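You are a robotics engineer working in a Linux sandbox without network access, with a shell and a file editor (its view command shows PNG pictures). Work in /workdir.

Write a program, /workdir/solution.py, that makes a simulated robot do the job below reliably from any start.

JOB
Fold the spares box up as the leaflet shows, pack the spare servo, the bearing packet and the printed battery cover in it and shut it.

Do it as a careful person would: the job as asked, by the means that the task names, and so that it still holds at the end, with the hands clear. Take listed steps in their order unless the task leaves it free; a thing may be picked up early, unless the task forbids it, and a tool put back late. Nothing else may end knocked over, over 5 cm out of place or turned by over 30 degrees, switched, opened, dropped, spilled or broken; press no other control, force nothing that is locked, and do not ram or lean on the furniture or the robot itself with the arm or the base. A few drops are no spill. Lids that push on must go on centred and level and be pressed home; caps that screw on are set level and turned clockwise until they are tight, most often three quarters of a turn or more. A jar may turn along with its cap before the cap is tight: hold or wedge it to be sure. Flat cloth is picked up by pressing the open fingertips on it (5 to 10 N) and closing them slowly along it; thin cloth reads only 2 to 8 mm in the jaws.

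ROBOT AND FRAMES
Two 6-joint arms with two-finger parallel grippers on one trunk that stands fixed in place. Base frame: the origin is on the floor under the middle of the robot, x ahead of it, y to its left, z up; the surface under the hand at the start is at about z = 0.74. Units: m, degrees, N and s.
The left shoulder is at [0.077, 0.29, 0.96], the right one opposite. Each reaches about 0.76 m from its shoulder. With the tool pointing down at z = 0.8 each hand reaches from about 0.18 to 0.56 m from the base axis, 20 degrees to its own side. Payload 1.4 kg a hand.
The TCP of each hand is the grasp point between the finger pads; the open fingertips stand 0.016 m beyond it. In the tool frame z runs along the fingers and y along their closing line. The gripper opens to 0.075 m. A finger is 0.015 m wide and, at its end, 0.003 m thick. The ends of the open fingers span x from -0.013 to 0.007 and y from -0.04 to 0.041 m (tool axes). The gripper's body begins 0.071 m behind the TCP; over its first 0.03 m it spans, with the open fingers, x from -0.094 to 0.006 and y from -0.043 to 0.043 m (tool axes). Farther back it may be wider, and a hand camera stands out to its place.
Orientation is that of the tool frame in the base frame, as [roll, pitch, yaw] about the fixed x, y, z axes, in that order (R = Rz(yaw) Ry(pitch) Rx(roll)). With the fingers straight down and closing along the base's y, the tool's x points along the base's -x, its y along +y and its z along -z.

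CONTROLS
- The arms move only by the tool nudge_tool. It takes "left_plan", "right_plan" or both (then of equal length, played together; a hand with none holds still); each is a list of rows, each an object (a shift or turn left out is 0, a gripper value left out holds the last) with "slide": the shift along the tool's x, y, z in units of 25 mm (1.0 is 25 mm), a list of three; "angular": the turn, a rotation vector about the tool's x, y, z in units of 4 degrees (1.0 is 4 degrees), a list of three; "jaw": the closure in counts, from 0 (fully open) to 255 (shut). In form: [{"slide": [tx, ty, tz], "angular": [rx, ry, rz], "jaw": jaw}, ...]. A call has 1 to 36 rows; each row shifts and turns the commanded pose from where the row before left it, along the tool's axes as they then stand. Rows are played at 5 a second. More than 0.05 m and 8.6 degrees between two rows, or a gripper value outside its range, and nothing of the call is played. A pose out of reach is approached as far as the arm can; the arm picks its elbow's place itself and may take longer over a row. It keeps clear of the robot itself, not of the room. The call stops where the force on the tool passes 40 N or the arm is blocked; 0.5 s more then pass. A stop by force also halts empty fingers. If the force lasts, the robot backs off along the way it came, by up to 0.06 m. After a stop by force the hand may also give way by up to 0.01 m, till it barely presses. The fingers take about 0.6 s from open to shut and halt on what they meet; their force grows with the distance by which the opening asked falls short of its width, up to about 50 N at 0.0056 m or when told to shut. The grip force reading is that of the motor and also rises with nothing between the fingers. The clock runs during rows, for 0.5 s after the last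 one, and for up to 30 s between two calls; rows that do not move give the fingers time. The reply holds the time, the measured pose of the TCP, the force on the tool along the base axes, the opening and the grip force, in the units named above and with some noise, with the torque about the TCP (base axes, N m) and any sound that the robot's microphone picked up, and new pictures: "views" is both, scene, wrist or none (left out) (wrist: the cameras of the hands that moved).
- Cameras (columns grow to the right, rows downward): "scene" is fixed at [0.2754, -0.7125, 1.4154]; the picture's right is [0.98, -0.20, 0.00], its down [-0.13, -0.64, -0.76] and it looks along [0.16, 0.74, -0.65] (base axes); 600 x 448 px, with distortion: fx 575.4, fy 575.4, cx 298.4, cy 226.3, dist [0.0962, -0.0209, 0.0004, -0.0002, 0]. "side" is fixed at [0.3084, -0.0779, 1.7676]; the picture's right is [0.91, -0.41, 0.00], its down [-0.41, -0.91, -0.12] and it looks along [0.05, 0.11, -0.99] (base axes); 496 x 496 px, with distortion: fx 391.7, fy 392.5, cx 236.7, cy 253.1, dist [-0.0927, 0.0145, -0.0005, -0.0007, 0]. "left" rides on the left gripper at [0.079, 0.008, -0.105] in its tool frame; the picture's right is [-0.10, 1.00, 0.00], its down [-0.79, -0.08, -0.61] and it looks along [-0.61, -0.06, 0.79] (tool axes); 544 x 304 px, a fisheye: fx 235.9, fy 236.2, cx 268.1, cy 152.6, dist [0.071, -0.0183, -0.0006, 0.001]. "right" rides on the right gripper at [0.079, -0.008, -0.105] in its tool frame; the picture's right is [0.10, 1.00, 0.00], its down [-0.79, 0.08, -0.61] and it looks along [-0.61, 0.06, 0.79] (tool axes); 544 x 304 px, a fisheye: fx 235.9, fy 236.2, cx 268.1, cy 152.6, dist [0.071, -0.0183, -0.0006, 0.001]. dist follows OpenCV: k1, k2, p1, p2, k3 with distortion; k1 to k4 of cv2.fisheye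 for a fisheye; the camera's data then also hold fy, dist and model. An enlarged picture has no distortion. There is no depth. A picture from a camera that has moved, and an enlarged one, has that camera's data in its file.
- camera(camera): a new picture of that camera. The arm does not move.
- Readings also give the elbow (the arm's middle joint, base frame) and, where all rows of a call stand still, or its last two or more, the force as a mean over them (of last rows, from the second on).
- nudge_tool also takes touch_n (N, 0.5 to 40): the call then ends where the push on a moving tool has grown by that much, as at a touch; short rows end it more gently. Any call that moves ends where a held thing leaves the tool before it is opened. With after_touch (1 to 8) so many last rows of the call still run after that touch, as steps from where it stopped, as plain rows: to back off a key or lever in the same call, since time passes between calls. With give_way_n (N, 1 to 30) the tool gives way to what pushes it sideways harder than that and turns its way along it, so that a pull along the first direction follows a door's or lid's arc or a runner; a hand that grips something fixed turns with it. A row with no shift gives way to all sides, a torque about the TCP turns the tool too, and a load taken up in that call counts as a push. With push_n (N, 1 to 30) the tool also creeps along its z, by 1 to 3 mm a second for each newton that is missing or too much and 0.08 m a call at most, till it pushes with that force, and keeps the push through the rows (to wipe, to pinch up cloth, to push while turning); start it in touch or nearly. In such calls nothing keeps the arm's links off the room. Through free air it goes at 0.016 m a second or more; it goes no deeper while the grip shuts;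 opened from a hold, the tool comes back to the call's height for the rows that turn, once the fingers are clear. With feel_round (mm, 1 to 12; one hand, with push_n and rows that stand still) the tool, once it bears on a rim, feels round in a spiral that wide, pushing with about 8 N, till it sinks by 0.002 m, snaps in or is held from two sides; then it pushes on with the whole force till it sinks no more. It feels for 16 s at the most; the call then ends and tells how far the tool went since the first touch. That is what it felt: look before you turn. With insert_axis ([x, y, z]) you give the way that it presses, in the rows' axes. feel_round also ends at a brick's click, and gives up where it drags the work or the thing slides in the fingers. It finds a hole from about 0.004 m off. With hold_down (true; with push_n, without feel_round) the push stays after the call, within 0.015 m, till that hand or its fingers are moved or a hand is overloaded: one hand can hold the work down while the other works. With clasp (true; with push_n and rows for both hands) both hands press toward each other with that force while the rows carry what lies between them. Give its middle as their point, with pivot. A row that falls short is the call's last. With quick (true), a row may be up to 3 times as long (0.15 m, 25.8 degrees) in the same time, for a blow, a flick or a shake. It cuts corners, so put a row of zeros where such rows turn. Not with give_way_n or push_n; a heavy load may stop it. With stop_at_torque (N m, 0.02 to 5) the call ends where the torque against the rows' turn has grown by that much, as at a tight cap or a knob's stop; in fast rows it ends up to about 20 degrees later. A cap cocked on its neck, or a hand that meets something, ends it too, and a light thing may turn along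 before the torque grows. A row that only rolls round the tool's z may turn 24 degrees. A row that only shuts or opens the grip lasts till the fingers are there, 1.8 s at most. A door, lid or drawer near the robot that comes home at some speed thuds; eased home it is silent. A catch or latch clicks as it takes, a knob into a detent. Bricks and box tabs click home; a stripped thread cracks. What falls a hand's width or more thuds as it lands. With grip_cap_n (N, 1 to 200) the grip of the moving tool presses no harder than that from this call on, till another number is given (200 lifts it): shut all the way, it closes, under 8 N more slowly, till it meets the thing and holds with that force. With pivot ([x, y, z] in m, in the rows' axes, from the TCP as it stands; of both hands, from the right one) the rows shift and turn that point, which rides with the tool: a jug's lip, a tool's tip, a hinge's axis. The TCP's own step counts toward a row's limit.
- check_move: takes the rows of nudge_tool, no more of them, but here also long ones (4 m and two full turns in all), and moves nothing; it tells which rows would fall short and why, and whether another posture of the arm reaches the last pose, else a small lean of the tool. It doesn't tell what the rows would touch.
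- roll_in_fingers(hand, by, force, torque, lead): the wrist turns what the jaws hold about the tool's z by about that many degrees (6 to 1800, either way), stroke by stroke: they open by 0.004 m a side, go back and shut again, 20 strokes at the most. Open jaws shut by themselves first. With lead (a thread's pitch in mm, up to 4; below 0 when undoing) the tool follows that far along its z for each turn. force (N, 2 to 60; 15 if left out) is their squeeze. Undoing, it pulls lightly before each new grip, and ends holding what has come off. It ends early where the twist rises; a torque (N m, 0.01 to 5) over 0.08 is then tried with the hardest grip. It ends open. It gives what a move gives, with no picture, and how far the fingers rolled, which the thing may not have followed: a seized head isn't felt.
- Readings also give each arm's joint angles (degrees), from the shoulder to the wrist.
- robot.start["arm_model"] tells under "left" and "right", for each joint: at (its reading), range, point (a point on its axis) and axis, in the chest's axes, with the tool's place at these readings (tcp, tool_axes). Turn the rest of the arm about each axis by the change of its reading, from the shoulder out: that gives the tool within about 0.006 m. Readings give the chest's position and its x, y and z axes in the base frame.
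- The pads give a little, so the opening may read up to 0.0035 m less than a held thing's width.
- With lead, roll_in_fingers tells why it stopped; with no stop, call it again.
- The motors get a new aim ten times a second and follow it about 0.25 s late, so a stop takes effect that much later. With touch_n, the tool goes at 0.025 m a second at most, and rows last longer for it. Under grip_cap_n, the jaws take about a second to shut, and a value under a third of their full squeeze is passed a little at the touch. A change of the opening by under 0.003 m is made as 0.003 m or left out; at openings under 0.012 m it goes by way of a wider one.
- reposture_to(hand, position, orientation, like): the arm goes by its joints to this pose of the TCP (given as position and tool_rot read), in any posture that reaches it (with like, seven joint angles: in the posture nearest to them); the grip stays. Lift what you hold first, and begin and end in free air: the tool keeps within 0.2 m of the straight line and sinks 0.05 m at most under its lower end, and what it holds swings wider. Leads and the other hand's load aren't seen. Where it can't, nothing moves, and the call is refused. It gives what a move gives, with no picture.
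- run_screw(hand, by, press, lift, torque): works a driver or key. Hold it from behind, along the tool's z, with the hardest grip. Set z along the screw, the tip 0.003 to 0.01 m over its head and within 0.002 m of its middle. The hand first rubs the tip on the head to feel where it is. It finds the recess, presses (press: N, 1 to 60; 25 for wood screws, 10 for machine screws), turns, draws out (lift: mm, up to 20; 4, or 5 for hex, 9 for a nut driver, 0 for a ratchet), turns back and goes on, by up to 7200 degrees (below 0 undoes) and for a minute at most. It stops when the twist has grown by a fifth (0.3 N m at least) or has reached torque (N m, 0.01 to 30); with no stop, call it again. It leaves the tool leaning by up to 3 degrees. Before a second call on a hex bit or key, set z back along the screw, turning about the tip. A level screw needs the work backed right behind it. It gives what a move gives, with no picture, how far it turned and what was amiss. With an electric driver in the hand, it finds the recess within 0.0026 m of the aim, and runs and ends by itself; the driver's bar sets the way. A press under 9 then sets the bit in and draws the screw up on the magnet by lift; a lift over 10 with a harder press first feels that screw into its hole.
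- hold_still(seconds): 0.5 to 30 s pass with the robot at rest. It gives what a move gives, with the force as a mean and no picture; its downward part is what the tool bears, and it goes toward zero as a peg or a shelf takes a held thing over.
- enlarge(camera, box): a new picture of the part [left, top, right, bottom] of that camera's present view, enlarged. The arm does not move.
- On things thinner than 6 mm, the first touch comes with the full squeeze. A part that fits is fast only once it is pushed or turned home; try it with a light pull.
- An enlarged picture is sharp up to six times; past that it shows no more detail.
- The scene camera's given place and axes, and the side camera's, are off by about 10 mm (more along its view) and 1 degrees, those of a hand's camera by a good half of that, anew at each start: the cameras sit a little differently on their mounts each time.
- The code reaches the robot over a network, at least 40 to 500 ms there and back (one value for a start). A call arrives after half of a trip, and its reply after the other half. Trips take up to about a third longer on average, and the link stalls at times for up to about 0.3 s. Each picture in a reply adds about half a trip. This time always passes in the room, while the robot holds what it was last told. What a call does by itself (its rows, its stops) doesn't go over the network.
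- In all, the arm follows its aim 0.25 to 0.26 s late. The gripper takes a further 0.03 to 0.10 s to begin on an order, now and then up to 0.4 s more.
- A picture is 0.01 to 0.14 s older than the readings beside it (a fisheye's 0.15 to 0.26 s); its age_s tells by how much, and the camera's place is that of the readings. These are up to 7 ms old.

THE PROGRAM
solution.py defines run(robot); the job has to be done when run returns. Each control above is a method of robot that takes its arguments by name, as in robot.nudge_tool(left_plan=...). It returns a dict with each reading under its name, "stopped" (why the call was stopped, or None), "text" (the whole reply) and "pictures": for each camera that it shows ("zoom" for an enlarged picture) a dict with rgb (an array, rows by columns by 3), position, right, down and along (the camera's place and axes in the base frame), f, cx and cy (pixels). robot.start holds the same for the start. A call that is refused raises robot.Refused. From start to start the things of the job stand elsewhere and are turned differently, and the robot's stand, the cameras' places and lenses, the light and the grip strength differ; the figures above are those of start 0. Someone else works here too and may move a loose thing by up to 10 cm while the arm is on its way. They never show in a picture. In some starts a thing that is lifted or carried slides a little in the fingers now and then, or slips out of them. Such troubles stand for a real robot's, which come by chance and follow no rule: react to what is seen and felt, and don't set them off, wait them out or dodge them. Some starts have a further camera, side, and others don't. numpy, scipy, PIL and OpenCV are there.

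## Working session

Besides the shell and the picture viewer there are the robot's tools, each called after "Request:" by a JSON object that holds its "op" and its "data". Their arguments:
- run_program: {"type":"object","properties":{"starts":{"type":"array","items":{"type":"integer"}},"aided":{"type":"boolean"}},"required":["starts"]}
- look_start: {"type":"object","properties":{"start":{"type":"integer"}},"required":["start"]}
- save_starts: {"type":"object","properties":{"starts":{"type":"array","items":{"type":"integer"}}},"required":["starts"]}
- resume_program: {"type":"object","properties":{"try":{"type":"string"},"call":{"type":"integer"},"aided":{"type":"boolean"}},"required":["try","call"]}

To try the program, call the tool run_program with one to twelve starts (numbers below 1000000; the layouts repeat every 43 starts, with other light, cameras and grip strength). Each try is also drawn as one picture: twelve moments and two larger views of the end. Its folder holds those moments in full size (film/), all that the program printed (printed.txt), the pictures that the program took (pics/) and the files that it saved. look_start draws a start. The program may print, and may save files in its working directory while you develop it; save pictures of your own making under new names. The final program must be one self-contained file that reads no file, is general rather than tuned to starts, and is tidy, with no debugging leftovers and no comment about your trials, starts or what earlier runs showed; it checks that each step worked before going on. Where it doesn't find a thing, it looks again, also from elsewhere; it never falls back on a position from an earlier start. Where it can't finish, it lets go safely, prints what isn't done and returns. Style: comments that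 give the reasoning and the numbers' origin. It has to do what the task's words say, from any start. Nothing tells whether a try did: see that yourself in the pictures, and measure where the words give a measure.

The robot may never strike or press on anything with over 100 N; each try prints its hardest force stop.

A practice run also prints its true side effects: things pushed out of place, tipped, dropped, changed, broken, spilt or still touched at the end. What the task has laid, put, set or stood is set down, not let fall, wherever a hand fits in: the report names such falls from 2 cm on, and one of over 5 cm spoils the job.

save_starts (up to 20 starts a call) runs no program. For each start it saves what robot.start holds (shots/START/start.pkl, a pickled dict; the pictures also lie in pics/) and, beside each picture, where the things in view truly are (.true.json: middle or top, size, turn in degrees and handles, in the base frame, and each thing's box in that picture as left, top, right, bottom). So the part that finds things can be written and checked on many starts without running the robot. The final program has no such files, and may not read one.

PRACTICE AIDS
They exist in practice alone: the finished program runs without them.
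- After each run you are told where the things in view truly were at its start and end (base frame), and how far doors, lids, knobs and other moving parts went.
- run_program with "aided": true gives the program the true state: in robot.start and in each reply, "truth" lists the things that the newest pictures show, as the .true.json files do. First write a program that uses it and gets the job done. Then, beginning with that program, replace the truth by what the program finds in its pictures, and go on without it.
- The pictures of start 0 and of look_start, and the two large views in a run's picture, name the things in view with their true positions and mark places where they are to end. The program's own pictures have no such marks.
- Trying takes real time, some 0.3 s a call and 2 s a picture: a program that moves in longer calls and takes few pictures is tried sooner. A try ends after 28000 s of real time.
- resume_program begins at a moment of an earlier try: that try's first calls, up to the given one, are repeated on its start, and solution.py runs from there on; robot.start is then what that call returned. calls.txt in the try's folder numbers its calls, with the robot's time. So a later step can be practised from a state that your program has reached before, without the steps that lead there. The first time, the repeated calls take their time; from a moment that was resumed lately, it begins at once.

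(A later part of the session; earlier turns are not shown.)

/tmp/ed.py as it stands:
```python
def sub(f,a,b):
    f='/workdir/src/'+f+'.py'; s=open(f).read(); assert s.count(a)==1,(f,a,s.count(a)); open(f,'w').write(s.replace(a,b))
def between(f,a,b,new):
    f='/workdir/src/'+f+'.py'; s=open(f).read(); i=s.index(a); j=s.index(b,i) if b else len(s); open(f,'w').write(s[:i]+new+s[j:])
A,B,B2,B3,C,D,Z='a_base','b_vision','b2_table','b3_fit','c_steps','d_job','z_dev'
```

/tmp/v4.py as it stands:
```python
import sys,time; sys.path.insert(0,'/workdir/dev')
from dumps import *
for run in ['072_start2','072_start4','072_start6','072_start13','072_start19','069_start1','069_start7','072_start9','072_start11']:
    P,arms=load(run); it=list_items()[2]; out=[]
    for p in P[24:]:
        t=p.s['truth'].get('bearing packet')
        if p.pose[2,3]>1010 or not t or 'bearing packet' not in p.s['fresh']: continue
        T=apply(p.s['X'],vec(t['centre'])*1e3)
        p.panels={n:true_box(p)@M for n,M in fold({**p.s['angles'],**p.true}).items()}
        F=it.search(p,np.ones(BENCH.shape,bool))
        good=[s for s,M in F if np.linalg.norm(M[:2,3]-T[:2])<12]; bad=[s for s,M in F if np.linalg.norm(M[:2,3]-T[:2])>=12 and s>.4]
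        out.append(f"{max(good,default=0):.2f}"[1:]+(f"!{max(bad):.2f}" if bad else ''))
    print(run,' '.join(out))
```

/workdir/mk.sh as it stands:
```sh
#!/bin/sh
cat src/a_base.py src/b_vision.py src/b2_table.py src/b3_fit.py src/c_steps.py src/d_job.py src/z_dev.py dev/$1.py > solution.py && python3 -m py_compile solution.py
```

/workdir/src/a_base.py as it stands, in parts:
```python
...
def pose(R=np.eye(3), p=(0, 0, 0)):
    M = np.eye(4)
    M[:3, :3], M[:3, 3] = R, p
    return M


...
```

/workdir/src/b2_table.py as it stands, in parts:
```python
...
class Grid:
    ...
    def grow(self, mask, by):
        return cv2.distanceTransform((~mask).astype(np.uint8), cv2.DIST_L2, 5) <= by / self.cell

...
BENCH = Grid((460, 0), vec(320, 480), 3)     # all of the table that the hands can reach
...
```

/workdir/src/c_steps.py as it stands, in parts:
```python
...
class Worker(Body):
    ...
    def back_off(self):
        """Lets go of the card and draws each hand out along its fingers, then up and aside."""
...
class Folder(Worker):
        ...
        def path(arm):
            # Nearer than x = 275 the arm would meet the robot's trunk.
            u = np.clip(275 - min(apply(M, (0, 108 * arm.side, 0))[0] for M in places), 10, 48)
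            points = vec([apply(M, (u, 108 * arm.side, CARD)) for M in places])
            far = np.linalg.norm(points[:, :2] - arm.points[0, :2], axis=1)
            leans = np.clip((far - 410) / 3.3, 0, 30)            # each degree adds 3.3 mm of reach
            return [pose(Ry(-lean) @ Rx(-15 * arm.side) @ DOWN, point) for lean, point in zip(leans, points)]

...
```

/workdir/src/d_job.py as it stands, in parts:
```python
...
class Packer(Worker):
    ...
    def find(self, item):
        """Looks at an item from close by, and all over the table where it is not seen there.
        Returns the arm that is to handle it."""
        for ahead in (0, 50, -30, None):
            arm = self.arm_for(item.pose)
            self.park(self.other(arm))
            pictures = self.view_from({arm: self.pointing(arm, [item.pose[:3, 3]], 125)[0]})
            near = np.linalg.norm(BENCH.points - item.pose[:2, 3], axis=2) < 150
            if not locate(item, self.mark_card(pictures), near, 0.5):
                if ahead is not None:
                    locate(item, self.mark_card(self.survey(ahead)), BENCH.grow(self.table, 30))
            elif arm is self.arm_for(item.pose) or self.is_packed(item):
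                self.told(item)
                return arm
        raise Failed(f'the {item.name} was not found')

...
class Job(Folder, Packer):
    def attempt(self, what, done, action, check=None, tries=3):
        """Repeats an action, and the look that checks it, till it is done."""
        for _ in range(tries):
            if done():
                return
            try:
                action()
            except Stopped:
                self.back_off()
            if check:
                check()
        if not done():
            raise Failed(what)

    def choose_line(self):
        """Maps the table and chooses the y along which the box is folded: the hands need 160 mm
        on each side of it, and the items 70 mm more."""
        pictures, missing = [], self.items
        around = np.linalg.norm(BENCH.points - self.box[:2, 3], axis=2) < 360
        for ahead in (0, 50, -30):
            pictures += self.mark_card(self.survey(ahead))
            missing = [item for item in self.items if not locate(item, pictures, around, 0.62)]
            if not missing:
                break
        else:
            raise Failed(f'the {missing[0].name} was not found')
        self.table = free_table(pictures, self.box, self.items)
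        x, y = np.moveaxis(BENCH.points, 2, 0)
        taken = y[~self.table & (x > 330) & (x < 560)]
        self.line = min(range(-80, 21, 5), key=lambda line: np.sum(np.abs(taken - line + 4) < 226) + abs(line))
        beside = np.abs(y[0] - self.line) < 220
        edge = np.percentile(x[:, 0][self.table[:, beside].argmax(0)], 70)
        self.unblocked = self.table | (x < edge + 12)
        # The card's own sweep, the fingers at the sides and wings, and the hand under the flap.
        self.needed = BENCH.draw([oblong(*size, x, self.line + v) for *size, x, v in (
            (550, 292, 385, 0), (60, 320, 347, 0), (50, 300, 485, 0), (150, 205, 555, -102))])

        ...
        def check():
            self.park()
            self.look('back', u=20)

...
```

```bash
cd /workdir; python3 - <<'E'
import sys; sys.path.insert(0,'/tmp')
from ed import *
sub(D,"near = np.linalg.norm(BENCH.points - item.pose[:2, 3], axis=2) < 150\n","near = BENCH.grow(self.table, 20) & (np.linalg.norm(BENCH.points - item.pose[:2, 3], axis=2) < 150)\n")
sub(D,'''            try:
                action()
            except Stopped:
                self.back_off()
            if check:
                check()
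''','''            for step in filter(None, (action, check)):
                try:
                    step()
                except Stopped:
                    self.back_off()
''')
E
sed -i 's/F=it.search(p,np.ones(BENCH.shape,bool))/F=it.search(p,BENCH.grow(TB,20))/; s/    P,arms=load(run);/    TB=ck(run,"cal")["table"]; P,arms=load(run);/; s/!{max(bad):.2f}"/!{max(bad):.2f}@{[apply(inv(true_box(p)),M[:3,3])[:2].round().tolist() for s,M in F if s==max(bad)][0]}"/; s/and s>.4\]/and s>.5]/' /tmp/v4.py; python3 /tmp/v4.py | grep -o "^[0-9_a-z]* \|[.0-9]*![^]]*]" | tr '\n' ' '; ./mk.sh x17
```

```text
072_start2  072_start4  072_start6  072_start13  .22!0.57@[-204.0, -47.0] .40!0.51@[-191.0, 118.0] .00!0.75@[11.0, 13.0] 072_start19  .00!0.65@[-172.0, 182.0] .00!0.67@[-242.0, 29.0] .95!0.50@[365.0, -84.0] .55!0.52@[-196.0, 105.0] .00!0.63@[-202.0, -66.0] .80!0.51@[387.0, -236.0] .77!0.54@[382.0, -203.0] .79!0.54@[383.0, -236.0] .74!0.50@[373.0, -209.0] 069_start1  .00!0.69@[-216.0, 41.0] .00!0.63@[-217.0, 186.0] .94!0.52@[-212.0, 24.0] .00!0.51@[-210.0, -154.0] .75!0.65@[-215.0, 155.0] 069_start7  .00!0.75@[7.0, 11.0] 072_start9  .86!0.55@[-162.0, -113.0] .83!0.59@[-165.0, -112.0] .00!0.59@[-116.0, 45.0] .85!0.51@[-106.0, 58.0] .88!0.51@[-106.0, 60.0] .88!0.51@[-106.0, 59.0] 072_start11  
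```

```bash
cd /workdir; python3 - <<'E'
import sys; sys.path.insert(0,'/tmp')
from ed import *
sub(D,"near = BENCH.grow(self.table, 20) & (","near = self.table & (")
sub(D,"BENCH.grow(self.table, 30))","self.table)")
sub(D,"""        self.unblocked = self.table | (x < edge + 12)
""","""        self.table &= x > edge - 6       # the blank may overhang the table's front edge
        self.unblocked = self.table | (x < edge + 12)
""")
E
./mk.sh x17; cp /tmp/ed.py dev/ed.py
```

```text
(no output)
```

Request:
{"op": "run_program", "data": {"starts": [2,5,9,11,13,14,3,8], "aided": true}}

```text
start 2: the program ran to its end; ended at 1014 s after 414 calls; force stops 0; side effects: none; picture: runs/073_start2/film.png
truly, at the start (base frame, m): spares box middle [0.308, 0.034, 0.741], turned -97.0 degrees; spare servo middle [0.231, 0.191, 0.752], turned -51.0 degrees; spares box inside top [0.309, 0.034, 0.742], turned -97.0 degrees; bearing packet middle [0.33, 0.208, 0.749], turned -26.0 degrees; printed battery cover middle [0.316, -0.186, 0.749], turned -123.0 degrees; spares box right side middle [0.295, -0.078, 0.741], turned to 0.0 degrees (shut 90.0, open 0.0); spares box left side middle [0.321, 0.147, 0.741], turned to -0.0 degrees (shut 90.0, open 0.0); spares box right back ear middle [0.383, -0.088, 0.741], turned to -0.0 degrees (shut 90.0, open 0.0); spares box left back ear middle [0.409, 0.136, 0.741], turned to 0.0 degrees (shut 90.0, open 0.0); spares box right front ear middle [0.206, -0.067, 0.741], turned to 0.0 degrees (shut 90.0, open 0.0); spares box left front ear middle [0.233, 0.157, 0.741], turned to -0.0 degrees (shut 90.0, open 0.0); spares box back wall middle [0.397, 0.024, 0.741], turned to -0.0 degrees (shut 90.0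, open 0.0); spares box right lid wing middle [0.473, -0.088, 0.741], turned to 0.0 degrees (shut 90.0, open 0.0); white tray middle [0.365, 0.355, 0.758], turned -90.0 degrees; spares box front wall middle [0.219, 0.045, 0.741], turned to -0.0 degrees (shut 90.0, open 0.0); spares box left lid wing middle [0.497, 0.116, 0.741], turned to -0.0 degrees (shut 90.0, open 0.0)
truly, at the end (base frame, m): spares box middle [0.377, 0.007, 0.741], turned -91.0 degrees; spare servo middle [0.381, 0.055, 0.752], turned -3.0 degrees; spares box inside top [0.379, 0.007, 0.742], turned -91.0 degrees; bearing packet middle [0.379, 0.009, 0.751], turned 179.0 degrees; printed battery cover middle [0.383, -0.037, 0.751], turned -90.0 degrees; orange plug middle [0.245, -0.312, 0.746], turned -90.0 degrees; red plug middle [0.335, -0.312, 0.746], turned -90.0 degrees; white tray middle [0.365, 0.355, 0.758], turned -90.0 degrees; blue plug middle [0.29, -0.432, 0.746], turned -90.0 degrees; yellow plug middle [0.2, -0.432, 0.746], turned -90.0 degrees; spares box left side middle [0.378, 0.093, 0.768], turned to 91.3 degrees (shut 90.0, open 0.0); spares box left lid wing middle [0.381, 0.088, 0.774], turned to 94.5 degrees (shut 90.0, open 0.0); spares box left front ear middle [0.318, 0.064, 0.767], turned to 89.6 degrees (shut 90.0, open 0.0); spares box right side middle [0.376, -0.079, 0.768], turned to 89.3 degrees (shut 90.0, open 0.0); spares box right lid wing middle [0.379, -0.074, 0.774], turned to 93.2 degrees (shut 90.0, open 0.0); spares box right front ear middle [0.317, -0.049, 0.768], turned to 89.6 degrees (shut 90.0, open 0.0)
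truly, parts that move: spares box right side turns from 90 (shut) to 0 (open) degrees: 0 at the start, 0 to 163 on the way, 89.3 at the end; spares box left side turns from 90 (shut) to 0 (open) degrees: -0 at the start, -0.1 to 162.9 on the way, 91.3 at the end; spares box right back ear turns from 90 (shut) to 0 (open) degrees: -0 at the start, -75.5 to 172.1 on the way, 89.6 at the end; spares box left back ear turns from 90 (shut) to 0 (open) degrees: 0 at the start, -75.1 to 172.1 on the way, 89.6 at the end; spares box right front ear turns from 90 (shut) to 0 (open) degrees: 0 at the start, -72.3 to 163.1 on the way, 89.6 at the end; spares box left front ear turns from 90 (shut) to 0 (open) degrees: -0 at the start, -72.2 to 163.2 on the way, 89.6 at the end; spares box back wall turns from 90 (shut) to 0 (open) degrees: -0 at the start, -1.7 to 90.5 on the way, 87.8 at the end; spares box right lid wing turns from 90 (shut) to 0 (open) degrees: 0 at the start, 0 to 172 on the way, 93.2 at the end

start 5: the program ran to its end; ended at 1261 s after 454 calls; force stops 0; side effects: none; picture: runs/073_start5/film.png
truly, at the start (base frame, m): spares box middle [0.477, -0.084, 0.741], turned -96.0 degrees; spare servo middle [0.356, 0.074, 0.75], turned -107.0 degrees; spares box inside top [0.478, -0.085, 0.742], turned -96.0 degrees; bearing packet middle [0.542, 0.099, 0.749], turned -104.0 degrees; printed battery cover middle [0.466, -0.293, 0.749], turned -123.0 degrees; spares box left front ear middle [0.401, 0.037, 0.741], turned to -0.0 degrees (shut 90.0, open 0.0); spares box inner wall middle [0.33, -0.068, 0.741], turned to -0.0 degrees (shut 90.0, open 0.0); spares box wall top middle [0.359, -0.071, 0.741], turned to -0.0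 degrees (shut 90.0, open 0.0); spares box left side middle [0.49, 0.028, 0.741], turned to -0.0 degrees (shut 90.0, open 0.0); spares box right front ear middle [0.376, -0.187, 0.741], turned to -0.0 degrees (shut 90.0, open 0.0); spares box front wall middle [0.388, -0.075, 0.741], turned to -0.0 degrees (shut 90.0, open 0.0); spares box right side middle [0.465, -0.197, 0.741], turned to -0.0 degrees (shut 90.0, open 0.0); white tray middle [0.515, 0.255, 0.758], turned -90.0 degrees; spares box left back ear middle [0.577, 0.018, 0.741], turned to 0.0 degrees (shut 90.0, open 0.0); spares box right back ear middle [0.553, -0.206, 0.741], turned to 0.0 degrees (shut 90.0, open 0.0); spares box back wall middle [0.566, -0.094, 0.741], turned to -0.0 degrees (shut 90.0, open 0.0)
truly, at the end (base frame, m): spares box middle [0.397, -0.058, 0.741], turned -90.0 degrees; spare servo middle [0.401, -0.01, 0.752], turned 1.0 degrees; spares box inside top [0.398, -0.058, 0.742], turned -90.0 degrees; bearing packet middle [0.398, -0.057, 0.751], turned 0.0 degrees; printed battery cover middle [0.402, -0.107, 0.751], turned -90.0 degrees; spares box right front ear middle [0.337, -0.114, 0.767], turned to 89.6 degrees (shut 90.0, open 0.0); spares box right side middle [0.397, -0.143, 0.768], turned to 90.6 degrees (shut 90.0, open 0.0); spares box right lid wing middle [0.4, -0.14, 0.772], turned to 90.7 degrees (shut 90.0, open 0.0); orange plug middle [0.395, -0.412, 0.746], turned -90.0 degrees; spares box wall top middle [0.337, -0.058, 0.795], turned to 86.8 degrees (shut 90.0, open 0.0); white tray middle [0.515, 0.255, 0.758], turned -90.0 degrees; spares box front wall middle [0.335, -0.058, 0.768], turned to 89.5 degrees (shut 90.0, open 0.0); spares box inner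 wall middle [0.34, -0.058, 0.769], turned to 92.4 degrees (shut 90.0, open 0.0); spares box lid flap middle [0.344, -0.058, 0.767], turned to 85.2 degrees (shut 90.0, open 0.0); spares box right back ear middle [0.457, -0.115, 0.767], turned to 89.5 degrees (shut 90.0, open 0.0); spares box lid middle [0.403, -0.058, 0.792], turned to 94.7 degrees (shut 90.0, open 0.0)
truly, parts that move: spares box left front ear turns from 90 (shut) to 0 (open) degrees: -0 at the start, -71.9 to 162.3 on the way, 89.6 at the end; spares box inner wall turns from 90 (shut) to 0 (open) degrees: -0 at the start, -0 to 107.7 on the way, 92.4 at the end; spares box wall top turns from 90 (shut) to 0 (open) degrees: -0 at the start, -0 to 89 on the way, 86.8 at the end; spares box left side turns from 90 (shut) to 0 (open) degrees: -0 at the start, -0 to 162.8 on the way, 91.2 at the end; spares box right front ear turns from 90 (shut) to 0 (open) degrees: -0 at the start, -70.4 to 162.7 on the way, 89.6 at the end; spares box front wall turns from 90 (shut) to 0 (open) degrees: -0 at the start, -0.3 to 90.4 on the way, 89.5 at the end; spares box right side turns from 90 (shut) to 0 (open) degrees: -0 at the start, -0 to 162.4 on the way, 90.6 at the end; spares box left back ear turns from 90 (shut) to 0 (open) degrees: 0 at the start, -74.3 to 172.1 on the way, 89.6 at the end

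start 9: the program ran to its end; ended at 1229 s after 473 calls; force stops 0; side effects: none; picture: runs/073_start9/film.png
truly, at the start (base frame, m): spares box middle [0.466, 0.041, 0.741], turned -115.0 degrees; spare servo middle [0.406, 0.229, 0.751], turned -3.0 degrees; spares box inside top [0.467, 0.041, 0.742], turned -115.0 degrees; bearing packet middle [0.695, 0.123, 0.749], turned -173.0 degrees; printed battery cover middle [0.487, -0.18, 0.749], turned 62.0 degrees; spares box right front ear middle [0.338, -0.023, 0.741], turned to -0.0 degrees (shut 90.0, open 0.0); spares box right side middle [0.418, -0.061, 0.741], turned to -0.0 degrees (shut 90.0, open 0.0); spares box left front ear middle [0.433, 0.181, 0.741], turned to -0.0 degrees (shut 90.0, open 0.0); spares box inner wall middle [0.332, 0.104, 0.741], turned to -0.0 degrees (shut 90.0, open 0.0); spares box front wall middle [0.385, 0.079, 0.741], turned to -0.0 degrees (shut 90.0, open 0.0); spares box wall top middle [0.359, 0.091, 0.741], turned to -0.0 degrees (shut 90.0, open 0.0); spares box right back ear middle [0.499, -0.098, 0.741], turned to 0.0 degrees (shut 90.0, open 0.0); orange plug middle [0.395, -0.262, 0.746], turned -90.0 degrees; spares box left side middle [0.514, 0.144, 0.741], turned to -0.0 degrees (shut 90.0, open 0.0); spares box back wall middle [0.547, 0.004, 0.741], turned to -0.0 degrees (shut 90.0, open 0.0); red plug middle [0.485, -0.262, 0.746], turned -90.0 degrees
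truly, at the end (base frame, m): spares box middle [0.381, 0.006, 0.741], turned -90.0 degrees; spares box inside top [0.382, 0.006, 0.742], turned -90.0 degrees; bearing packet middle [0.384, 0.008, 0.751], turned -180.0 degrees; printed battery cover middle [0.386, -0.04, 0.751], turned 90.0 degrees; orange plug middle [0.395, -0.262, 0.746], turned -90.0 degrees; yellow plug middle [0.35, -0.382, 0.746], turned -90.0 degrees; blue plug middle [0.44, -0.382, 0.746], turned -90.0 degrees; spares box left side middle [0.381, 0.091, 0.768], turned to 91.2 degrees (shut 90.0, open 0.0); spares box left lid wing middle [0.383, 0.088, 0.774], turned to 91.2 degrees (shut 90.0, open 0.0); spares box right side middle [0.381, -0.08, 0.768], turned to 90.8 degrees (shut 90.0, open 0.0); spares box right lid wing middle [0.383, -0.076, 0.774], turned to 93.3 degrees (shut 90.0, open 0.0); red plug middle [0.485, -0.262, 0.746], turned -90.0 degrees; spares box left front ear middle [0.321, 0.062, 0.767], turned to 89.6 degrees (shut 90.0, open 0.0); spares box right front ear middle [0.321, -0.051, 0.767], turned to 89.6 degrees (shut 90.0, open 0.0); spares box wall top middle [0.321, 0.006, 0.795], turned to 86.9 degrees (shut 90.0, open 0.0); spares box left back ear middle [0.441, 0.062, 0.767], turned to 89.6 degrees (shut 90.0, open 0.0)
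truly, parts that move: spares box right front ear turns from 90 (shut) to 0 (open) degrees: -0 at the start, -72.3 to 162.8 on the way, 89.6 at the end; spares box right side turns from 90 (shut) to 0 (open) degrees: -0 at the start, -0 to 163.1 on the way, 90.8 at the end; spares box left front ear turns from 90 (shut) to 0 (open) degrees: -0 at the start, -72.9 to 162.7 on the way, 89.6 at the end; spares box inner wall turns from 90 (shut) to 0 (open) degrees: -0 at the start, -0 to 108.8 on the way, 92.3 at the end; spares box front wall turns from 90 (shut) to 0 (open) degrees: -0 at the start, -0.3 to 90.4 on the way, 89.5 at the end; spares box wall top turns from 90 (shut) to 0 (open) degrees: -0 at the start, -0 to 89.3 on the way, 86.9 at the end; spares box right back ear turns from 90 (shut) to 0 (open) degrees: 0 at the start, -75.8 to 172.1 on the way, 89.5 at the end; spares box left side turns from 90 (shut) to 0 (open) degrees: -0 at the start, -0 to 163.2 on the way, 91.2 at the end

start 11: the program ran to its end; ended at 1106 s after 410 calls; force stops 0; side effects: none; picture: runs/073_start11/film.png
truly, at the start (base frame, m): spares box middle [0.369, 0.061, 0.741], turned -61.0 degrees; spare servo middle [0.316, 0.241, 0.75], turned -44.0 degrees; spares box inside top [0.37, 0.061, 0.742], turned -61.0 degrees; bearing packet middle [0.58, 0.241, 0.751], turned 49.0 degrees; printed battery cover middle [0.475, -0.143, 0.749], turned -144.0 degrees; spares box inner wall middle [0.24, -0.01, 0.741], turned to -0.0 degrees (shut 90.0, open 0.0); spares box wall top middle [0.265, 0.004, 0.741], turned to -0.0 degrees (shut 90.0, open 0.0); spares box right front ear middle [0.345, -0.081, 0.741], turned to -0.0 degrees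 (shut 90.0, open 0.0); spares box front wall middle [0.291, 0.018, 0.741], turned to -0.0 degrees (shut 90.0, open 0.0); spares box right side middle [0.423, -0.038, 0.741], turned to -0.0 degrees (shut 90.0, open 0.0); spares box left side middle [0.315, 0.16, 0.741], turned to 0.0 degrees (shut 90.0, open 0.0); spares box left back ear middle [0.393, 0.202, 0.741], turned to 0.0 degrees (shut 90.0, open 0.0); orange plug middle [0.345, -0.262, 0.746], turned -90.0 degrees; spares box left front ear middle [0.237, 0.117, 0.741], turned to -0.0 degrees (shut 90.0, open 0.0); spares box left lid wing middle [0.476, 0.236, 0.741], turned to 0.0 degrees (shut 90.0, open 0.0); red plug middle [0.435, -0.262, 0.746], turned -90.0 degrees
truly, at the end (base frame, m): spares box middle [0.384, 0.01, 0.741], turned -90.0 degrees; spare servo middle [0.388, 0.06, 0.752], turned -1.0 degrees; bearing packet middle [0.384, 0.012, 0.751], turned 0.0 degrees; printed battery cover middle [0.39, -0.039, 0.751], turned -90.0 degrees; orange plug middle [0.345, -0.262, 0.746], turned -90.0 degrees; yellow plug middle [0.3, -0.382, 0.746], turned -90.0 degrees; red plug middle [0.435, -0.262, 0.746], turned -90.0 degrees; blue plug middle [0.39, -0.382, 0.746], turned -90.0 degrees; spares box left side middle [0.385, 0.095, 0.768], turned to 90.9 degrees (shut 90.0, open 0.0); spares box left lid wing middle [0.387, 0.091, 0.774], turned to 94.0 degrees (shut 90.0, open 0.0); spares box left front ear middle [0.325, 0.066, 0.767], turned to 89.6 degrees (shut 90.0, open 0.0); spares box right side middle [0.384, -0.076, 0.768], turned to 89.4 degrees (shut 90.0, open 0.0); spares box right lid wing middle [0.386, -0.072, 0.774], turned to 92.5 degrees (shut 90.0, open 0.0); white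 tray middle [0.465, 0.405, 0.758], turned -90.0 degrees; spares box wall top middle [0.324, 0.01, 0.795], turned to 87.8 degrees (shut 90.0, open 0.0); spares box left back ear middle [0.444, 0.066, 0.767], turned to 89.6 degrees (shut 90.0, open 0.0)
truly, parts that move: spares box inner wall turns from 90 (shut) to 0 (open) degrees: -0 at the start, -0 to 107.7 on the way, 91.4 at the end; spares box wall top turns from 90 (shut) to 0 (open) degrees: -0 at the start, -0 to 99.1 on the way, 87.8 at the end; spares box right front ear turns from 90 (shut) to 0 (open) degrees: -0 at the start, -72.1 to 162.7 on the way, 89.6 at the end; spares box front wall turns from 90 (shut) to 0 (open) degrees: -0 at the start, -0.1 to 90.5 on the way, 89.5 at the end; spares box right side turns from 90 (shut) to 0 (open) degrees: -0 at the start, -0 to 163 on the way, 89.4 at the end; spares box left side turns from 90 (shut) to 0 (open) degrees: 0 at the start, 0 to 163.1 on the way, 90.9 at the end; spares box left back ear turns from 90 (shut) to 0 (open) degrees: 0 at the start, -75.8 to 172.1 on the way, 89.6 at the end; spares box left front ear turns from 90 (shut) to 0 (open) degrees: -0 at the start, -72.4 to 163.9 on the way, 89.6 at the end

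start 13: the program ran to its end; ended at 1140 s after 423 calls; force stops 0; side effects: none; picture: runs/073_start13/film.png
truly, at the start (base frame, m): spares box middle [0.373, -0.063, 0.741], turned -122.0 degrees; spare servo middle [0.27, 0.148, 0.75], turned 41.0 degrees; spares box inside top [0.374, -0.063, 0.742], turned -122.0 degrees; bearing packet middle [0.512, 0.093, 0.749], turned -178.0 degrees; printed battery cover middle [0.311, -0.278, 0.749], turned 148.0 degrees; spares box left front ear middle [0.357, 0.08, 0.741], turned to -0.0 degrees (shut 90.0, open 0.0); spares box right back ear middle [0.388, -0.205, 0.741], turned to 0.0 degrees (shut 90.0, open 0.0); spares box right side middle [0.313, -0.159, 0.741], turned to -0.0 degrees (shut 90.0, open 0.0); spares box wall top middle [0.272, 0.0, 0.741], turned to -0.0 degrees (shut 90.0, open 0.0); spares box front wall middle [0.297, -0.015, 0.741], turned to -0.0 degrees (shut 90.0, open 0.0); spares box inner wall middle [0.247, 0.015, 0.741], turned to -0.0 degrees (shut 90.0, open 0.0); spares box left side middle [0.432, 0.034, 0.741], turned to -0.0 degrees (shut 90.0, open 0.0); spares box right lid wing middle [0.47, -0.244, 0.741], turned to 0.0 degrees (shut 90.0, open 0.0); spares box back wall middle [0.448, -0.11, 0.741], turned to -0.0 degrees (shut 90.0, open 0.0); red plug middle [0.385, -0.362, 0.746], turned -90.0 degrees; orange plug middle [0.295, -0.362, 0.746], turned -90.0 degrees
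truly, at the end (base frame, m): spares box middle [0.329, 0.028, 0.741], turned -117.0 degrees; spare servo middle [0.351, 0.076, 0.752], turned -27.0 degrees; spares box inside top [0.33, 0.027, 0.742], turned -117.0 degrees; bearing packet middle [0.329, 0.029, 0.751], turned 153.0 degrees; printed battery cover middle [0.314, -0.017, 0.751], turned 63.0 degrees; spares box right lid wing middle [0.393, -0.096, 0.842], turned to 93.2 degrees (shut 90.0, open 0.0); spares box left lid wing middle [0.469, 0.05, 0.842], turned to 87.4 degrees (shut 90.0, open 0.0); spares box lid flap middle [0.466, -0.042, 0.903], turned to 41.6 degrees (shut 90.0, open 0.0); spares box lid middle [0.445, -0.031, 0.829], turned to 17.0 degrees (shut 90.0, open 0.0); spares box left back ear middle [0.408, 0.051, 0.767], turned to 91.3 degrees (shut 90.0, open 0.0); spares box left side middle [0.368, 0.104, 0.768], turned to 91.2 degrees (shut 90.0, open 0.0); spares box wall top middle [0.276, 0.055, 0.795], turned to 87.3 degrees (shut 90.0, open 0.0); spares box right back ear middle [0.356, -0.049, 0.767], turned to 91.1 degrees (shut 90.0, open 0.0); spares box back wall middle [0.402, -0.009, 0.76], turned to 43.6 degrees (shut 90.0, open 0.0); spares box left front ear middle [0.301, 0.105, 0.767], turned to 89.6 degrees (shut 90.0, open 0.0); spares box inner wall middle [0.278, 0.054, 0.769], turned to 91.9 degrees (shut 90.0, open 0.0)
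truly, parts that move: spares box left front ear turns from 90 (shut) to 0 (open) degrees: -0 at the start, -72 to 163 on the way, 89.6 at the end; spares box right back ear turns from 90 (shut) to 0 (open) degrees: 0 at the start, -74.9 to 172.1 on the way, 91.1 at the end; spares box right side turns from 90 (shut) to 0 (open) degrees: -0 at the start, -0 to 162.8 on the way, 91.3 at the end; spares box wall top turns from 90 (shut) to 0 (open) degrees: -0 at the start, -0 to 96.2 on the way, 87.3 at the end; spares box front wall turns from 90 (shut) to 0 (open) degrees: -0 at the start, -0 to 90.4 on the way, 89.5 at the end; spares box inner wall turns from 90 (shut) to 0 (open) degrees: -0 at the start, -0 to 107.5 on the way, 91.9 at the end; spares box left side turns from 90 (shut) to 0 (open) degrees: -0 at the start, -0 to 163 on the way, 91.2 at the end; spares box right lid wing turns from 90 (shut) to 0 (open) degrees: 0 at the start, 0 to 172 on the way, 93.2 at the end

start 14: the program ran to its end; ended at 1015 s after 421 calls; force stops 0; side effects: none; picture: runs/073_start14/film.png
truly, at the start (base frame, m): spares box middle [0.328, 0.016, 0.741], turned -111.0 degrees; spare servo middle [0.269, 0.178, 0.752], turned 143.0 degrees; spares box inside top [0.329, 0.015, 0.742], turned -111.0 degrees; bearing packet middle [0.571, 0.186, 0.749], turned -152.0 degrees; printed battery cover middle [0.27, -0.217, 0.749], turned 29.0 degrees; spares box right side middle [0.287, -0.09, 0.741], turned to 0.0 degrees (shut 90.0, open 0.0); spares box left side middle [0.369, 0.121, 0.741], turned to -0.0 degrees (shut 90.0, open 0.0); spares box right back ear middle [0.37, -0.121, 0.741], turned to 0.0 degrees (shut 90.0,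 open 0.0); spares box left front ear middle [0.286, 0.153, 0.741], turned to -0.0 degrees (shut 90.0, open 0.0); spares box left back ear middle [0.452, 0.089, 0.741], turned to 0.0 degrees (shut 90.0, open 0.0); spares box right front ear middle [0.205, -0.057, 0.741], turned to 0.0 degrees (shut 90.0, open 0.0); spares box back wall middle [0.411, -0.016, 0.741], turned to -0.0 degrees (shut 90.0, open 0.0); spares box right lid wing middle [0.457, -0.144, 0.741], turned to 0.0 degrees (shut 90.0, open 0.0); spares box front wall middle [0.245, 0.048, 0.741], turned to -0.0 degrees (shut 90.0, open 0.0); spares box wall top middle [0.218, 0.059, 0.741], turned to -0.0 degrees (shut 90.0, open 0.0); white tray middle [0.415, 0.355, 0.758], turned -90.0 degrees
truly, at the end (base frame, m): spares box middle [0.383, -0.008, 0.741], turned -92.0 degrees; spare servo middle [0.387, 0.042, 0.752], turned 177.0 degrees; spares box inside top [0.384, -0.008, 0.742], turned -92.0 degrees; bearing packet middle [0.384, -0.007, 0.751], turned 180.0 degrees; printed battery cover middle [0.382, -0.055, 0.751], turned 88.0 degrees; orange plug middle [0.295, -0.312, 0.746], turned -90.0 degrees; red plug middle [0.385, -0.312, 0.746], turned -90.0 degrees; white tray middle [0.415, 0.355, 0.758], turned -90.0 degrees; yellow plug middle [0.25, -0.432, 0.746], turned -90.0 degrees; blue plug middle [0.34, -0.432, 0.746], turned -90.0 degrees; spares box left lid wing middle [0.388, 0.073, 0.775], turned to 92.6 degrees (shut 90.0, open 0.0); spares box left side middle [0.386, 0.077, 0.768], turned to 91.3 degrees (shut 90.0, open 0.0); spares box right side middle [0.381, -0.094, 0.768], turned to 90.6 degrees (shut 90.0, open 0.0); spares box right lid wing middle [0.383, -0.089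, 0.775], turned to 94.1 degrees (shut 90.0, open 0.0); spares box left front ear middle [0.325, 0.049, 0.767], turned to 89.6 degrees (shut 90.0, open 0.0); spares box right front ear middle [0.322, -0.063, 0.767], turned to 89.6 degrees (shut 90.0, open 0.0)
truly, parts that move: spares box right side turns from 90 (shut) to 0 (open) degrees: 0 at the start, 0 to 162.9 on the way, 90.6 at the end; spares box left side turns from 90 (shut) to 0 (open) degrees: -0 at the start, -0 to 162.8 on the way, 91.3 at the end; spares box right back ear turns from 90 (shut) to 0 (open) degrees: 0 at the start, -75.1 to 172.1 on the way, 89.5 at the end; spares box left front ear turns from 90 (shut) to 0 (open) degrees: -0 at the start, -71.6 to 162.7 on the way, 89.6 at the end; spares box left back ear turns from 90 (shut) to 0 (open) degrees: 0 at the start, -72.7 to 172.1 on the way, 89.6 at the end; spares box right front ear turns from 90 (shut) to 0 (open) degrees: 0 at the start, -72.1 to 163.6 on the way, 89.6 at the end; spares box back wall turns from 90 (shut) to 0 (open) degrees: -0 at the start, -1.7 to 90.5 on the way, 87.8 at the end; spares box right lid wing turns from 90 (shut) to 0 (open) degrees: 0 at the start, 0 to 172 on the way, 94.1 at the end

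start 3: the program ran to its end; ended at 1457 s after 556 calls; force stops 0; side effects: spares box flap is still touched; picture: runs/073_start3/film.png
truly, at the start (base frame, m): spares box middle [0.349, 0.038, 0.741], turned -61.0 degrees; spare servo middle [0.279, 0.243, 0.75], turned 92.0 degrees; spares box inside top [0.35, 0.038, 0.742], turned -61.0 degrees; bearing packet middle [0.39, 0.245, 0.749], turned -96.0 degrees; printed battery cover middle [0.258, -0.188, 0.749], turned 87.0 degrees; spares box wall top middle [0.246, -0.02, 0.741], turned to -0.0 degrees (shut 90.0, open 0.0); spares box front wall middle [0.271, -0.006, 0.741], turned to -0.0 degrees (shut 90.0, open 0.0); spares box inner wall middle [0.22, -0.034, 0.741], turned to -0.0 degrees (shut 90.0, open 0.0); spares box left back ear middle [0.371, 0.179, 0.741], turned to 0.0 degrees (shut 90.0, open 0.0); spares box right front ear middle [0.327, -0.104, 0.741], turned to -0.0 degrees (shut 90.0, open 0.0); spares box left side middle [0.294, 0.136, 0.741], turned to -0.0 degrees (shut 90.0, open 0.0); spares box left lid wing middle [0.454, 0.214, 0.741], turned to 0.0 degrees (shut 90.0, open 0.0); spares box right side middle [0.404, -0.061, 0.741], turned to -0.0 degrees (shut 90.0, open 0.0); spares box left front ear middle [0.216, 0.093, 0.741], turned to -0.0 degrees (shut 90.0, open 0.0); white tray middle [0.365, 0.405, 0.758], turned -90.0 degrees; spares box back wall middle [0.427, 0.081, 0.741], turned to -0.0 degrees (shut 90.0, open 0.0)
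truly, at the end (base frame, m): spares box middle [0.351, 0.1, 0.741], turned -2.0 degrees; spare servo middle [0.317, 0.105, 0.752], turned -92.0 degrees; spares box inside top [0.351, 0.101, 0.742], turned -2.0 degrees; bearing packet middle [0.355, 0.087, 0.751], turned -102.0 degrees; printed battery cover middle [0.41, 0.094, 0.751], turned 179.0 degrees; spares box lid flap middle [0.355, 0.228, 0.881], turned to 7.5 degrees (shut 90.0, open 0.0); spares box lid middle [0.355, 0.222, 0.8], turned to 83.4 degrees (shut 90.0, open 0.0); spares box wall top middle [0.349, 0.04, 0.795], turned to 87.3 degrees (shut 90.0, open 0.0); spares box left lid wing middle [0.271, 0.205, 0.805], turned to 88.5 degrees (shut 90.0, open 0.0); spares box front wall middle [0.349, 0.038, 0.768], turned to 89.5 degrees (shut 90.0, open 0.0); spares box inner wall middle [0.349, 0.043, 0.769], turned to 91.9 degrees (shut 90.0, open 0.0); spares box right lid wing middle [0.435, 0.2, 0.805], turned to 95.0 degrees (shut 90.0, open 0.0); spares box left front ear middle [0.292, 0.042, 0.768], turned to 89.6 degrees (shut 90.0, open 0.0); spares box right front ear middle [0.406, 0.039, 0.768], turned to 89.6 degrees (shut 90.0, open 0.0); spares box left back ear middle [0.295, 0.161, 0.768], turned to 91.8 degrees (shut 90.0, open 0.0); spares box left side middle [0.265, 0.103, 0.768], turned to 89.1 degrees (shut 90.0, open 0.0)
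truly, parts that move: spares box wall top turns from 90 (shut) to 0 (open) degrees: -0 at the start, -0 to 100.5 on the way, 87.3 at the end; spares box front wall turns from 90 (shut) to 0 (open) degrees: -0 at the start, -0.3 to 90.5 on the way, 89.5 at the end; spares box inner wall turns from 90 (shut) to 0 (open) degrees: -0 at the start, -0 to 108.3 on the way, 91.9 at the end; spares box left back ear turns from 90 (shut) to 0 (open) degrees: 0 at the start, -66.5 to 172 on the way, 91.8 at the end; spares box right front ear turns from 90 (shut) to 0 (open) degrees: -0 at the start, -72.2 to 163.3 on the way, 89.6 at the end; spares box left side turns from 90 (shut) to 0 (open) degrees: -0 at the start, -0 to 161.3 on the way, 89.1 at the end; spares box left lid wing turns from 90 (shut) to 0 (open) degrees: 0 at the start, 0 to 172 on the way, 88.5 at the end; spares box right side turns from 90 (shut) to 0 (open) degrees: -0 at the start, -0 to 163.1 on the way, 89.2 at the end

start 8: the program ran to its end; ended at 1174 s after 486 calls; force stops 0; side effects: none; picture: runs/073_start8/film.png
truly, at the start (base frame, m): spares box middle [0.336, 0.021, 0.741], turned -58.0 degrees; spare servo middle [0.307, 0.2, 0.75], turned 13.0 degrees; spares box inside top [0.337, 0.021, 0.742], turned -58.0 degrees; bearing packet middle [0.406, 0.205, 0.751], turned 106.0 degrees; printed battery cover middle [0.376, -0.231, 0.749], turned -15.0 degrees; spares box left back ear middle [0.352, 0.163, 0.741], turned to 0.0 degrees (shut 90.0, open 0.0); spares box right front ear middle [0.321, -0.122, 0.741], turned to -0.0 degrees (shut 90.0, open 0.0); spares box left lid wing middle [0.433, 0.202, 0.741], turned to -0.0 degrees (shut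 90.0, open 0.0); spares box right side middle [0.396, -0.075, 0.741], turned to -0.0 degrees (shut 90.0, open 0.0); spares box front wall middle [0.261, -0.027, 0.741], turned to -0.0 degrees (shut 90.0, open 0.0); spares box wall top middle [0.236, -0.042, 0.741], turned to -0.0 degrees (shut 90.0, open 0.0); spares box left side middle [0.276, 0.116, 0.741], turned to 0.0 degrees (shut 90.0, open 0.0); spares box inner wall middle [0.211, -0.058, 0.741], turned to -0.0 degrees (shut 90.0, open 0.0); spares box back wall middle [0.412, 0.068, 0.741], turned to -0.0 degrees (shut 90.0, open 0.0); spares box lid middle [0.484, 0.113, 0.741], turned to 0.0 degrees (shut 90.0, open 0.0); spares box right back ear middle [0.471, -0.028, 0.741], turned to 0.0 degrees (shut 90.0, open 0.0)
truly, at the end (base frame, m): spares box middle [0.389, -0.007, 0.741], turned -92.0 degrees; spare servo middle [0.391, 0.038, 0.752], turned -2.0 degrees; bearing packet middle [0.389, -0.007, 0.751], turned -1.0 degrees; printed battery cover middle [0.391, -0.054, 0.751], turned -93.0 degrees; orange plug middle [0.295, -0.312, 0.746], turned -90.0 degrees; red plug middle [0.385, -0.312, 0.746], turned -90.0 degrees; white tray middle [0.415, 0.355, 0.758], turned -90.0 degrees; yellow plug middle [0.25, -0.432, 0.746], turned -90.0 degrees; blue plug middle [0.34, -0.432, 0.746], turned -90.0 degrees; spares box right side middle [0.386, -0.093, 0.768], turned to 90.4 degrees (shut 90.0, open 0.0); spares box left side middle [0.392, 0.079, 0.768], turned to 90.6 degrees (shut 90.0, open 0.0); spares box left lid wing middle [0.394, 0.074, 0.773], turned to 94.4 degrees (shut 90.0, open 0.0); spares box left front ear middle [0.331, 0.051, 0.767], turned to 89.6 degrees (shut 90.0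, open 0.0); spares box wall top middle [0.329, -0.005, 0.795], turned to 88.4 degrees (shut 90.0, open 0.0); spares box left back ear middle [0.45, 0.048, 0.767], turned to 89.5 degrees (shut 90.0, open 0.0); spares box front wall middle [0.326, -0.005, 0.768], turned to 89.5 degrees (shut 90.0, open 0.0)
truly, parts that move: spares box left back ear turns from 90 (shut) to 0 (open) degrees: 0 at the start, -72.3 to 172.1 on the way, 89.5 at the end; spares box right front ear turns from 90 (shut) to 0 (open) degrees: -0 at the start, -63.2 to 163.1 on the way, 89.6 at the end; spares box left lid wing turns from 90 (shut) to 0 (open) degrees: -0 at the start, -0 to 172 on the way, 94.4 at the end; spares box right side turns from 90 (shut) to 0 (open) degrees: -0 at the start, -0 to 160.5 on the way, 90.4 at the end; spares box front wall turns from 90 (shut) to 0 (open) degrees: -0 at the start, -0.6 to 90.4 on the way, 89.5 at the end; spares box wall top turns from 90 (shut) to 0 (open) degrees: -0 at the start, -0 to 88.7 on the way, 88.4 at the end; spares box left side turns from 90 (shut) to 0 (open) degrees: 0 at the start, 0 to 162.9 on the way, 90.6 at the end; spares box inner wall turns from 90 (shut) to 0 (open) degrees: -0 at the start, -0 to 108.5 on the way, 90.8 at the end
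```

```bash
cd /workdir; cp -r src /tmp/src_073; for s in 13 3; do echo "--- $s"; sed -n '/== packed/,$p' runs/073_start$s/log.txt | cut -c1-150 | head -24; done
```

```text
--- 13
== packed 395 t=1043.1
397 held |L[-67. -53.  43.] w0 F[-1.  1.  1.]
400 chain bk74 lid5 db[-4.  5.  2.] |R[104. -69. 142.] w0 F[ 4. -0. -2.] |L[-66. -58.  43.] w0 F[-0.  1.  1.]
401 over bk90 lid36 db[-6.  6.  2.] |R[ 15. -64. 125.] lag[-14.  -1. -13.] w0 F[ 7. -2.  5.] |L[-64. -59.  43.] w0 F[-2.  2.  1.]
403 down bk70 lid22 db[-56.  30. -28.] |R[ 85. -57. 105.] w0 F[ 1. -0. -0.]
404 LOOK m0.35 lid=61(22) fl=36(42) ; db[-113.   62.  -46.]
   REACH 405 right miss 58 elbow 45 q[ 12.  68.  44.  85.  41. -30.]
407 touch r-13 off-69 end[149. 185.] P[ 94. 113.] Q[112. 137.] bk44 lid17 db[-113.   62.  -46.]
   REACH 408 right miss 59 elbow 42 q[ 12.  67.  42.  87.  38. -27.]
   REACH 409 right miss 55 elbow 5 q[ 19.  76.  24.  80.  48. -15.]
   NOTE 409  right hand out of reach, : row 6 (row 6: the arm would meet the other arm; short by 0.007 m and 1.0 degrees)
   BACK OFF ['tuck_flap', 'move']  out of reach
   REACH 410 right miss 0 elbow 26 q[ 19.  77.  20.  81.  48. -15.]
   REACH 413 right miss 8 elbow 8 q[ 16.  75.  21.  80.  49. -19.]
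   REACH 414 right miss 9 elbow 6 q[ 16.  76.  15.  81.  49. -19.]
419 LOOK m0.35 bk=90(44) lid=18 fl=16(42) ; db[-112.   59. -131.]
420 LOOK m0.36 fr=90 in=10(92) bk=90(44) lid=18 fl=16(42) Ls=120(91) Lfe=92 Lbe=57(91) Lw=89 Rs=56(91) Rfe=69(90) Rbe=68(91) Rw=91 ; db[-108.   59. -1
421 LOOK m0.36 fr=92 in=17(92) bk=90(44) lid=20 fl=19(42) Ls=116(91) Lfe=92 Lbe=69(91) Lw=89 Rs=51(91) Rfe=87 Rbe=68(91) Rw=91 ; db[-107.   63. -137.]
422 LOOK m0.31 fr=90 in=55(92) bk=90(44) lid=21(17) fl=24(42) Ls=126(91) Lfe=92 Lbe=61(91) Lw=89 Rs=104(91) Rfe=70(90) Rbe=68(91) Rw=91 ; db[-107.   5
423 LOOK m0.33 fr=123(90) in=-6(92) bk=90(44) lid=21(17) fl=14(42) Ls=124(91) Lfe=92 Lbe=43(91) Lw=-28(87) Rs=65(91) Rfe=110(90) Rbe=62(91) Rw=87(93) 
FAILED the box was not recognised
real 1597
--- 3
== packed 368 t=952.0
370 held |L[-68. -57.  45.] w0 F[-1.  2.  1.]
373 chain bk76 lid5 db[-0.  6.  2.] |R[ 99. -69. 142.] w0 F[-0. -1. -1.] |L[-68. -61.  46.] w0 F[-1.  0.  1.]
374 over bk90 lid55 db[-0.  6.  2.] |R[ -6. -65. 107.] lag[2. 1. 5.] w0 F[ 3. -1.  1.] |L[-68. -61.  46.] w0 F[-0.  2. -0.]
376 down lid60 db[-0.  6.  2.] |R[-10. -65. 101.] lag[1. 2. 6.] w0 F[ 3. -0. -1.]
377 LOOK m0.06 lid=60 fl=40 ; db[ 4. -2. -0.]
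380 touch r34 off9 end[-86. 102.] P[-76. 113.] Q[-48. 138.] fl40 db[ 4. -2. -0.]
383 backed r33 off8 end[-87.  93.] P[-77. 105.] Q[-49. 130.] lid63 fl44 db[ 4. -2. -0.]
384 32 75 r23 off7 end[-86.  73.] P[-70.  91.] Q[-43. 116.] lid68 fl54 db[ 4. -2. -0.]
385 33 92 r10 off7 end[-88.  58.] P[-63.  86.] Q[-35. 110.] lid75 fl52 db[ 4. -2. -0.]
386 32 103 r-2 off7 end[-93.  56.] P[-53.  85.] Q[-26. 110.] lid80 fl38 db[ 4. -2. -0.]
387 28 106 r-7 off6 end[-94.  51.] P[-50.  81.] Q[-25. 104.] db[ 4. -2. -0.]
388 23 101 r-9 off4 end[-94.  42.] P[-50.  74.] Q[-29.  94.] lid84 db[ 3. -2. -0.]
390 on lid r-8 off5 end[-94.  41.] P[-50.  74.] Q[-30.  93.] db[ 3. -2. -0.]
392 LOOK m0.04 lid=79 fl=34 ; bk88 lid80
395 touch r33 off10 end[-83. 103.] P[-71. 115.] Q[-44. 139.] lid67
398 backed r31 off9 end[-84.  97.] P[-71. 108.] Q[-43. 133.] Lbe90
399 32 75 r17 off8 end[-89.  73.] P[-64.  92.] Q[-37. 116.] lid75 fl42
400 33 92 r4 off7 end[-90.  60.] P[-56.  86.] Q[-28. 111.] lid80
401 32 103 r-5 off7 end[-92.  54.] P[-49.  84.] Q[-22. 108.] lid83 fl37
402 28 106 r-9 off4 end[-92.  52.] P[-45.  82.] Q[-20. 104.]
403 23 101 r-10 off3 end[-93.  41.] P[-46.  73.] Q[-26.  92.] lid86
405 on lid r-9 off3 end[-93.  42.] P[-47.  73.] Q[-27.  92.]
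407 LOOK m0.04 lid=79 fl=34 ; lid80
```

```bash
cd /workdir; for s in 2 5 9 11 14 8 3 13; do f=runs/073_start$s/log.txt; echo "$s: $(grep 'flap most' $f | grep -o 'fl[0-9]\+' | tr '\n' ' ') $(sed -n '/== front/,/== flap/p' $f | grep -o 'fl=[^ ]*'| tr '\n' ' ') $(sed -n '/== flap/,/== packed/p' $f | grep -o '[LR]w=\?[0-9(][^ ]*'| tr '\n' ' ') | $(sed -n '/== packed/,$p' $f | grep -m1 LOOK | cut -d' ' -f3-) | $(sed -n '/== packed/,$p' $f | grep -m7 -o ' r-\?[0-9]\+ ' | tr -d '\n') $(sed -n '/== packed/,$p' $f | grep -c touch)"; done; sed -n '/== open/,/== packed/p' runs/073_start13/log.txt | grep -v "^[0-9]* \(cover\|servo\)" | cut -c1-120 | tail -14
```

```text
2: fl82  fl=52(41)  Rw28 Rw172 Rw93 Rw=93 Lw39 Lw172 Lw95 Lw=94  | m0.03 lid=60 fl=36 ; db[ 2. -0.  0.] |  r33  r33  r31  r29  r30  r27  r20  1
5: fl88  fl=45  Rw34 Rw172 Rw91 Rw=88 Lw24 Lw172 Lw94 Lw=94  | m0.08 lid=60 fl=41 ; |  r33  r32  r31  r29  r16  r18  r22  2
9: fl88  fl=52(44)  Rw24 Rw172 Rw93 Rw=91 Lw27 Lw172 Lw91 Lw=91  | m0.07 lid=60 fl=47 ; db[4. 0. 0.] |  r33  r32  r29  r27  r26  r26  r19  1
11: fl81  fl=46(40)  Rw23 Rw172 Rw92 Rw=91 Lw32 Lw172 Lw94 Lw=92  | m0.07 lid=60 fl=44(40) ; db[ 4. -2.  0.] |  r32  r32  r31  r28  r27  r27  r18  1
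14: fl80  fl=48(39)  Rw3 Rw=9(3) Rw41 Rw172 Rw95 Rw=93 Lw28 Lw172 Lw93 Lw=91  | m0.04 lid=60 fl=34(38) ; db[ 2. -0. -1.] |  r33  r33  r30  r27  r25  r26  r19  1
8: fl77  fl=48(38)  Rw38 Rw172 Rw89 Rw=86 Lw22 Lw172 Lw95 Lw=96  | m0.03 lid=60 fl=36 ; |  r33  r33  r30  r28  r27  r25  r17  1
3: fl74  fl=42(37)  Rw29 Rw172 Rw89 Rw=88 Lw35 Lw172 Lw91 Lw=91  | m0.06 lid=60 fl=40 ; db[ 4. -2. -0.] |  r34  r33  r23  r10  r-2  r-7  r-9  9
13: fl85  fl=45  Rw24 Rw172 Rw94 Rw=93 Lw1 Lw23 Lw172 Lw88 Lw=88  | m0.35 lid=61(22) fl=36(42) ; db[-113.   62.  -46.] |  r-13  1
350 LOOK m0.03 bk=30 ;
355 packet [477. 153.] 3 s0.92 e[ 2. -2.]3
359 packet [477. 153.] 3 s0.91 e[ 2. -2.]3
360 shift bearing packet [477.1 153.2] -> [440. 156.] lean 24
363 grip |L[ 93. 160.   3.] lag[ 4. -4.  4.] w56 F[-1.  0.  1.]
367 set down |L[ 53. 162.   3.] lag[ 6. -3.  4.] w56 F[0. 0. 1.]
372 packet [432. 156.] 0 s0.90 e[ 1. -0.]-1
374 LOOK m0.03 bk=30 ;
378 packet [432. 156.] 3 s0.89 e[ 0. -0.]2
382 grip |L[ 47. 164.   0.] lag[ 4. -4.  5.] w55 F[-1.  1.  1.]
386 set down |L[-1.  3.  5.] w55 F[ 0. -1.  3.]
392 packet [390.   6.] 0 s0.74 e[10.  9.]-0
394 LOOK m0.03 bk=30 ;
== packed 395 t=1043.1
```

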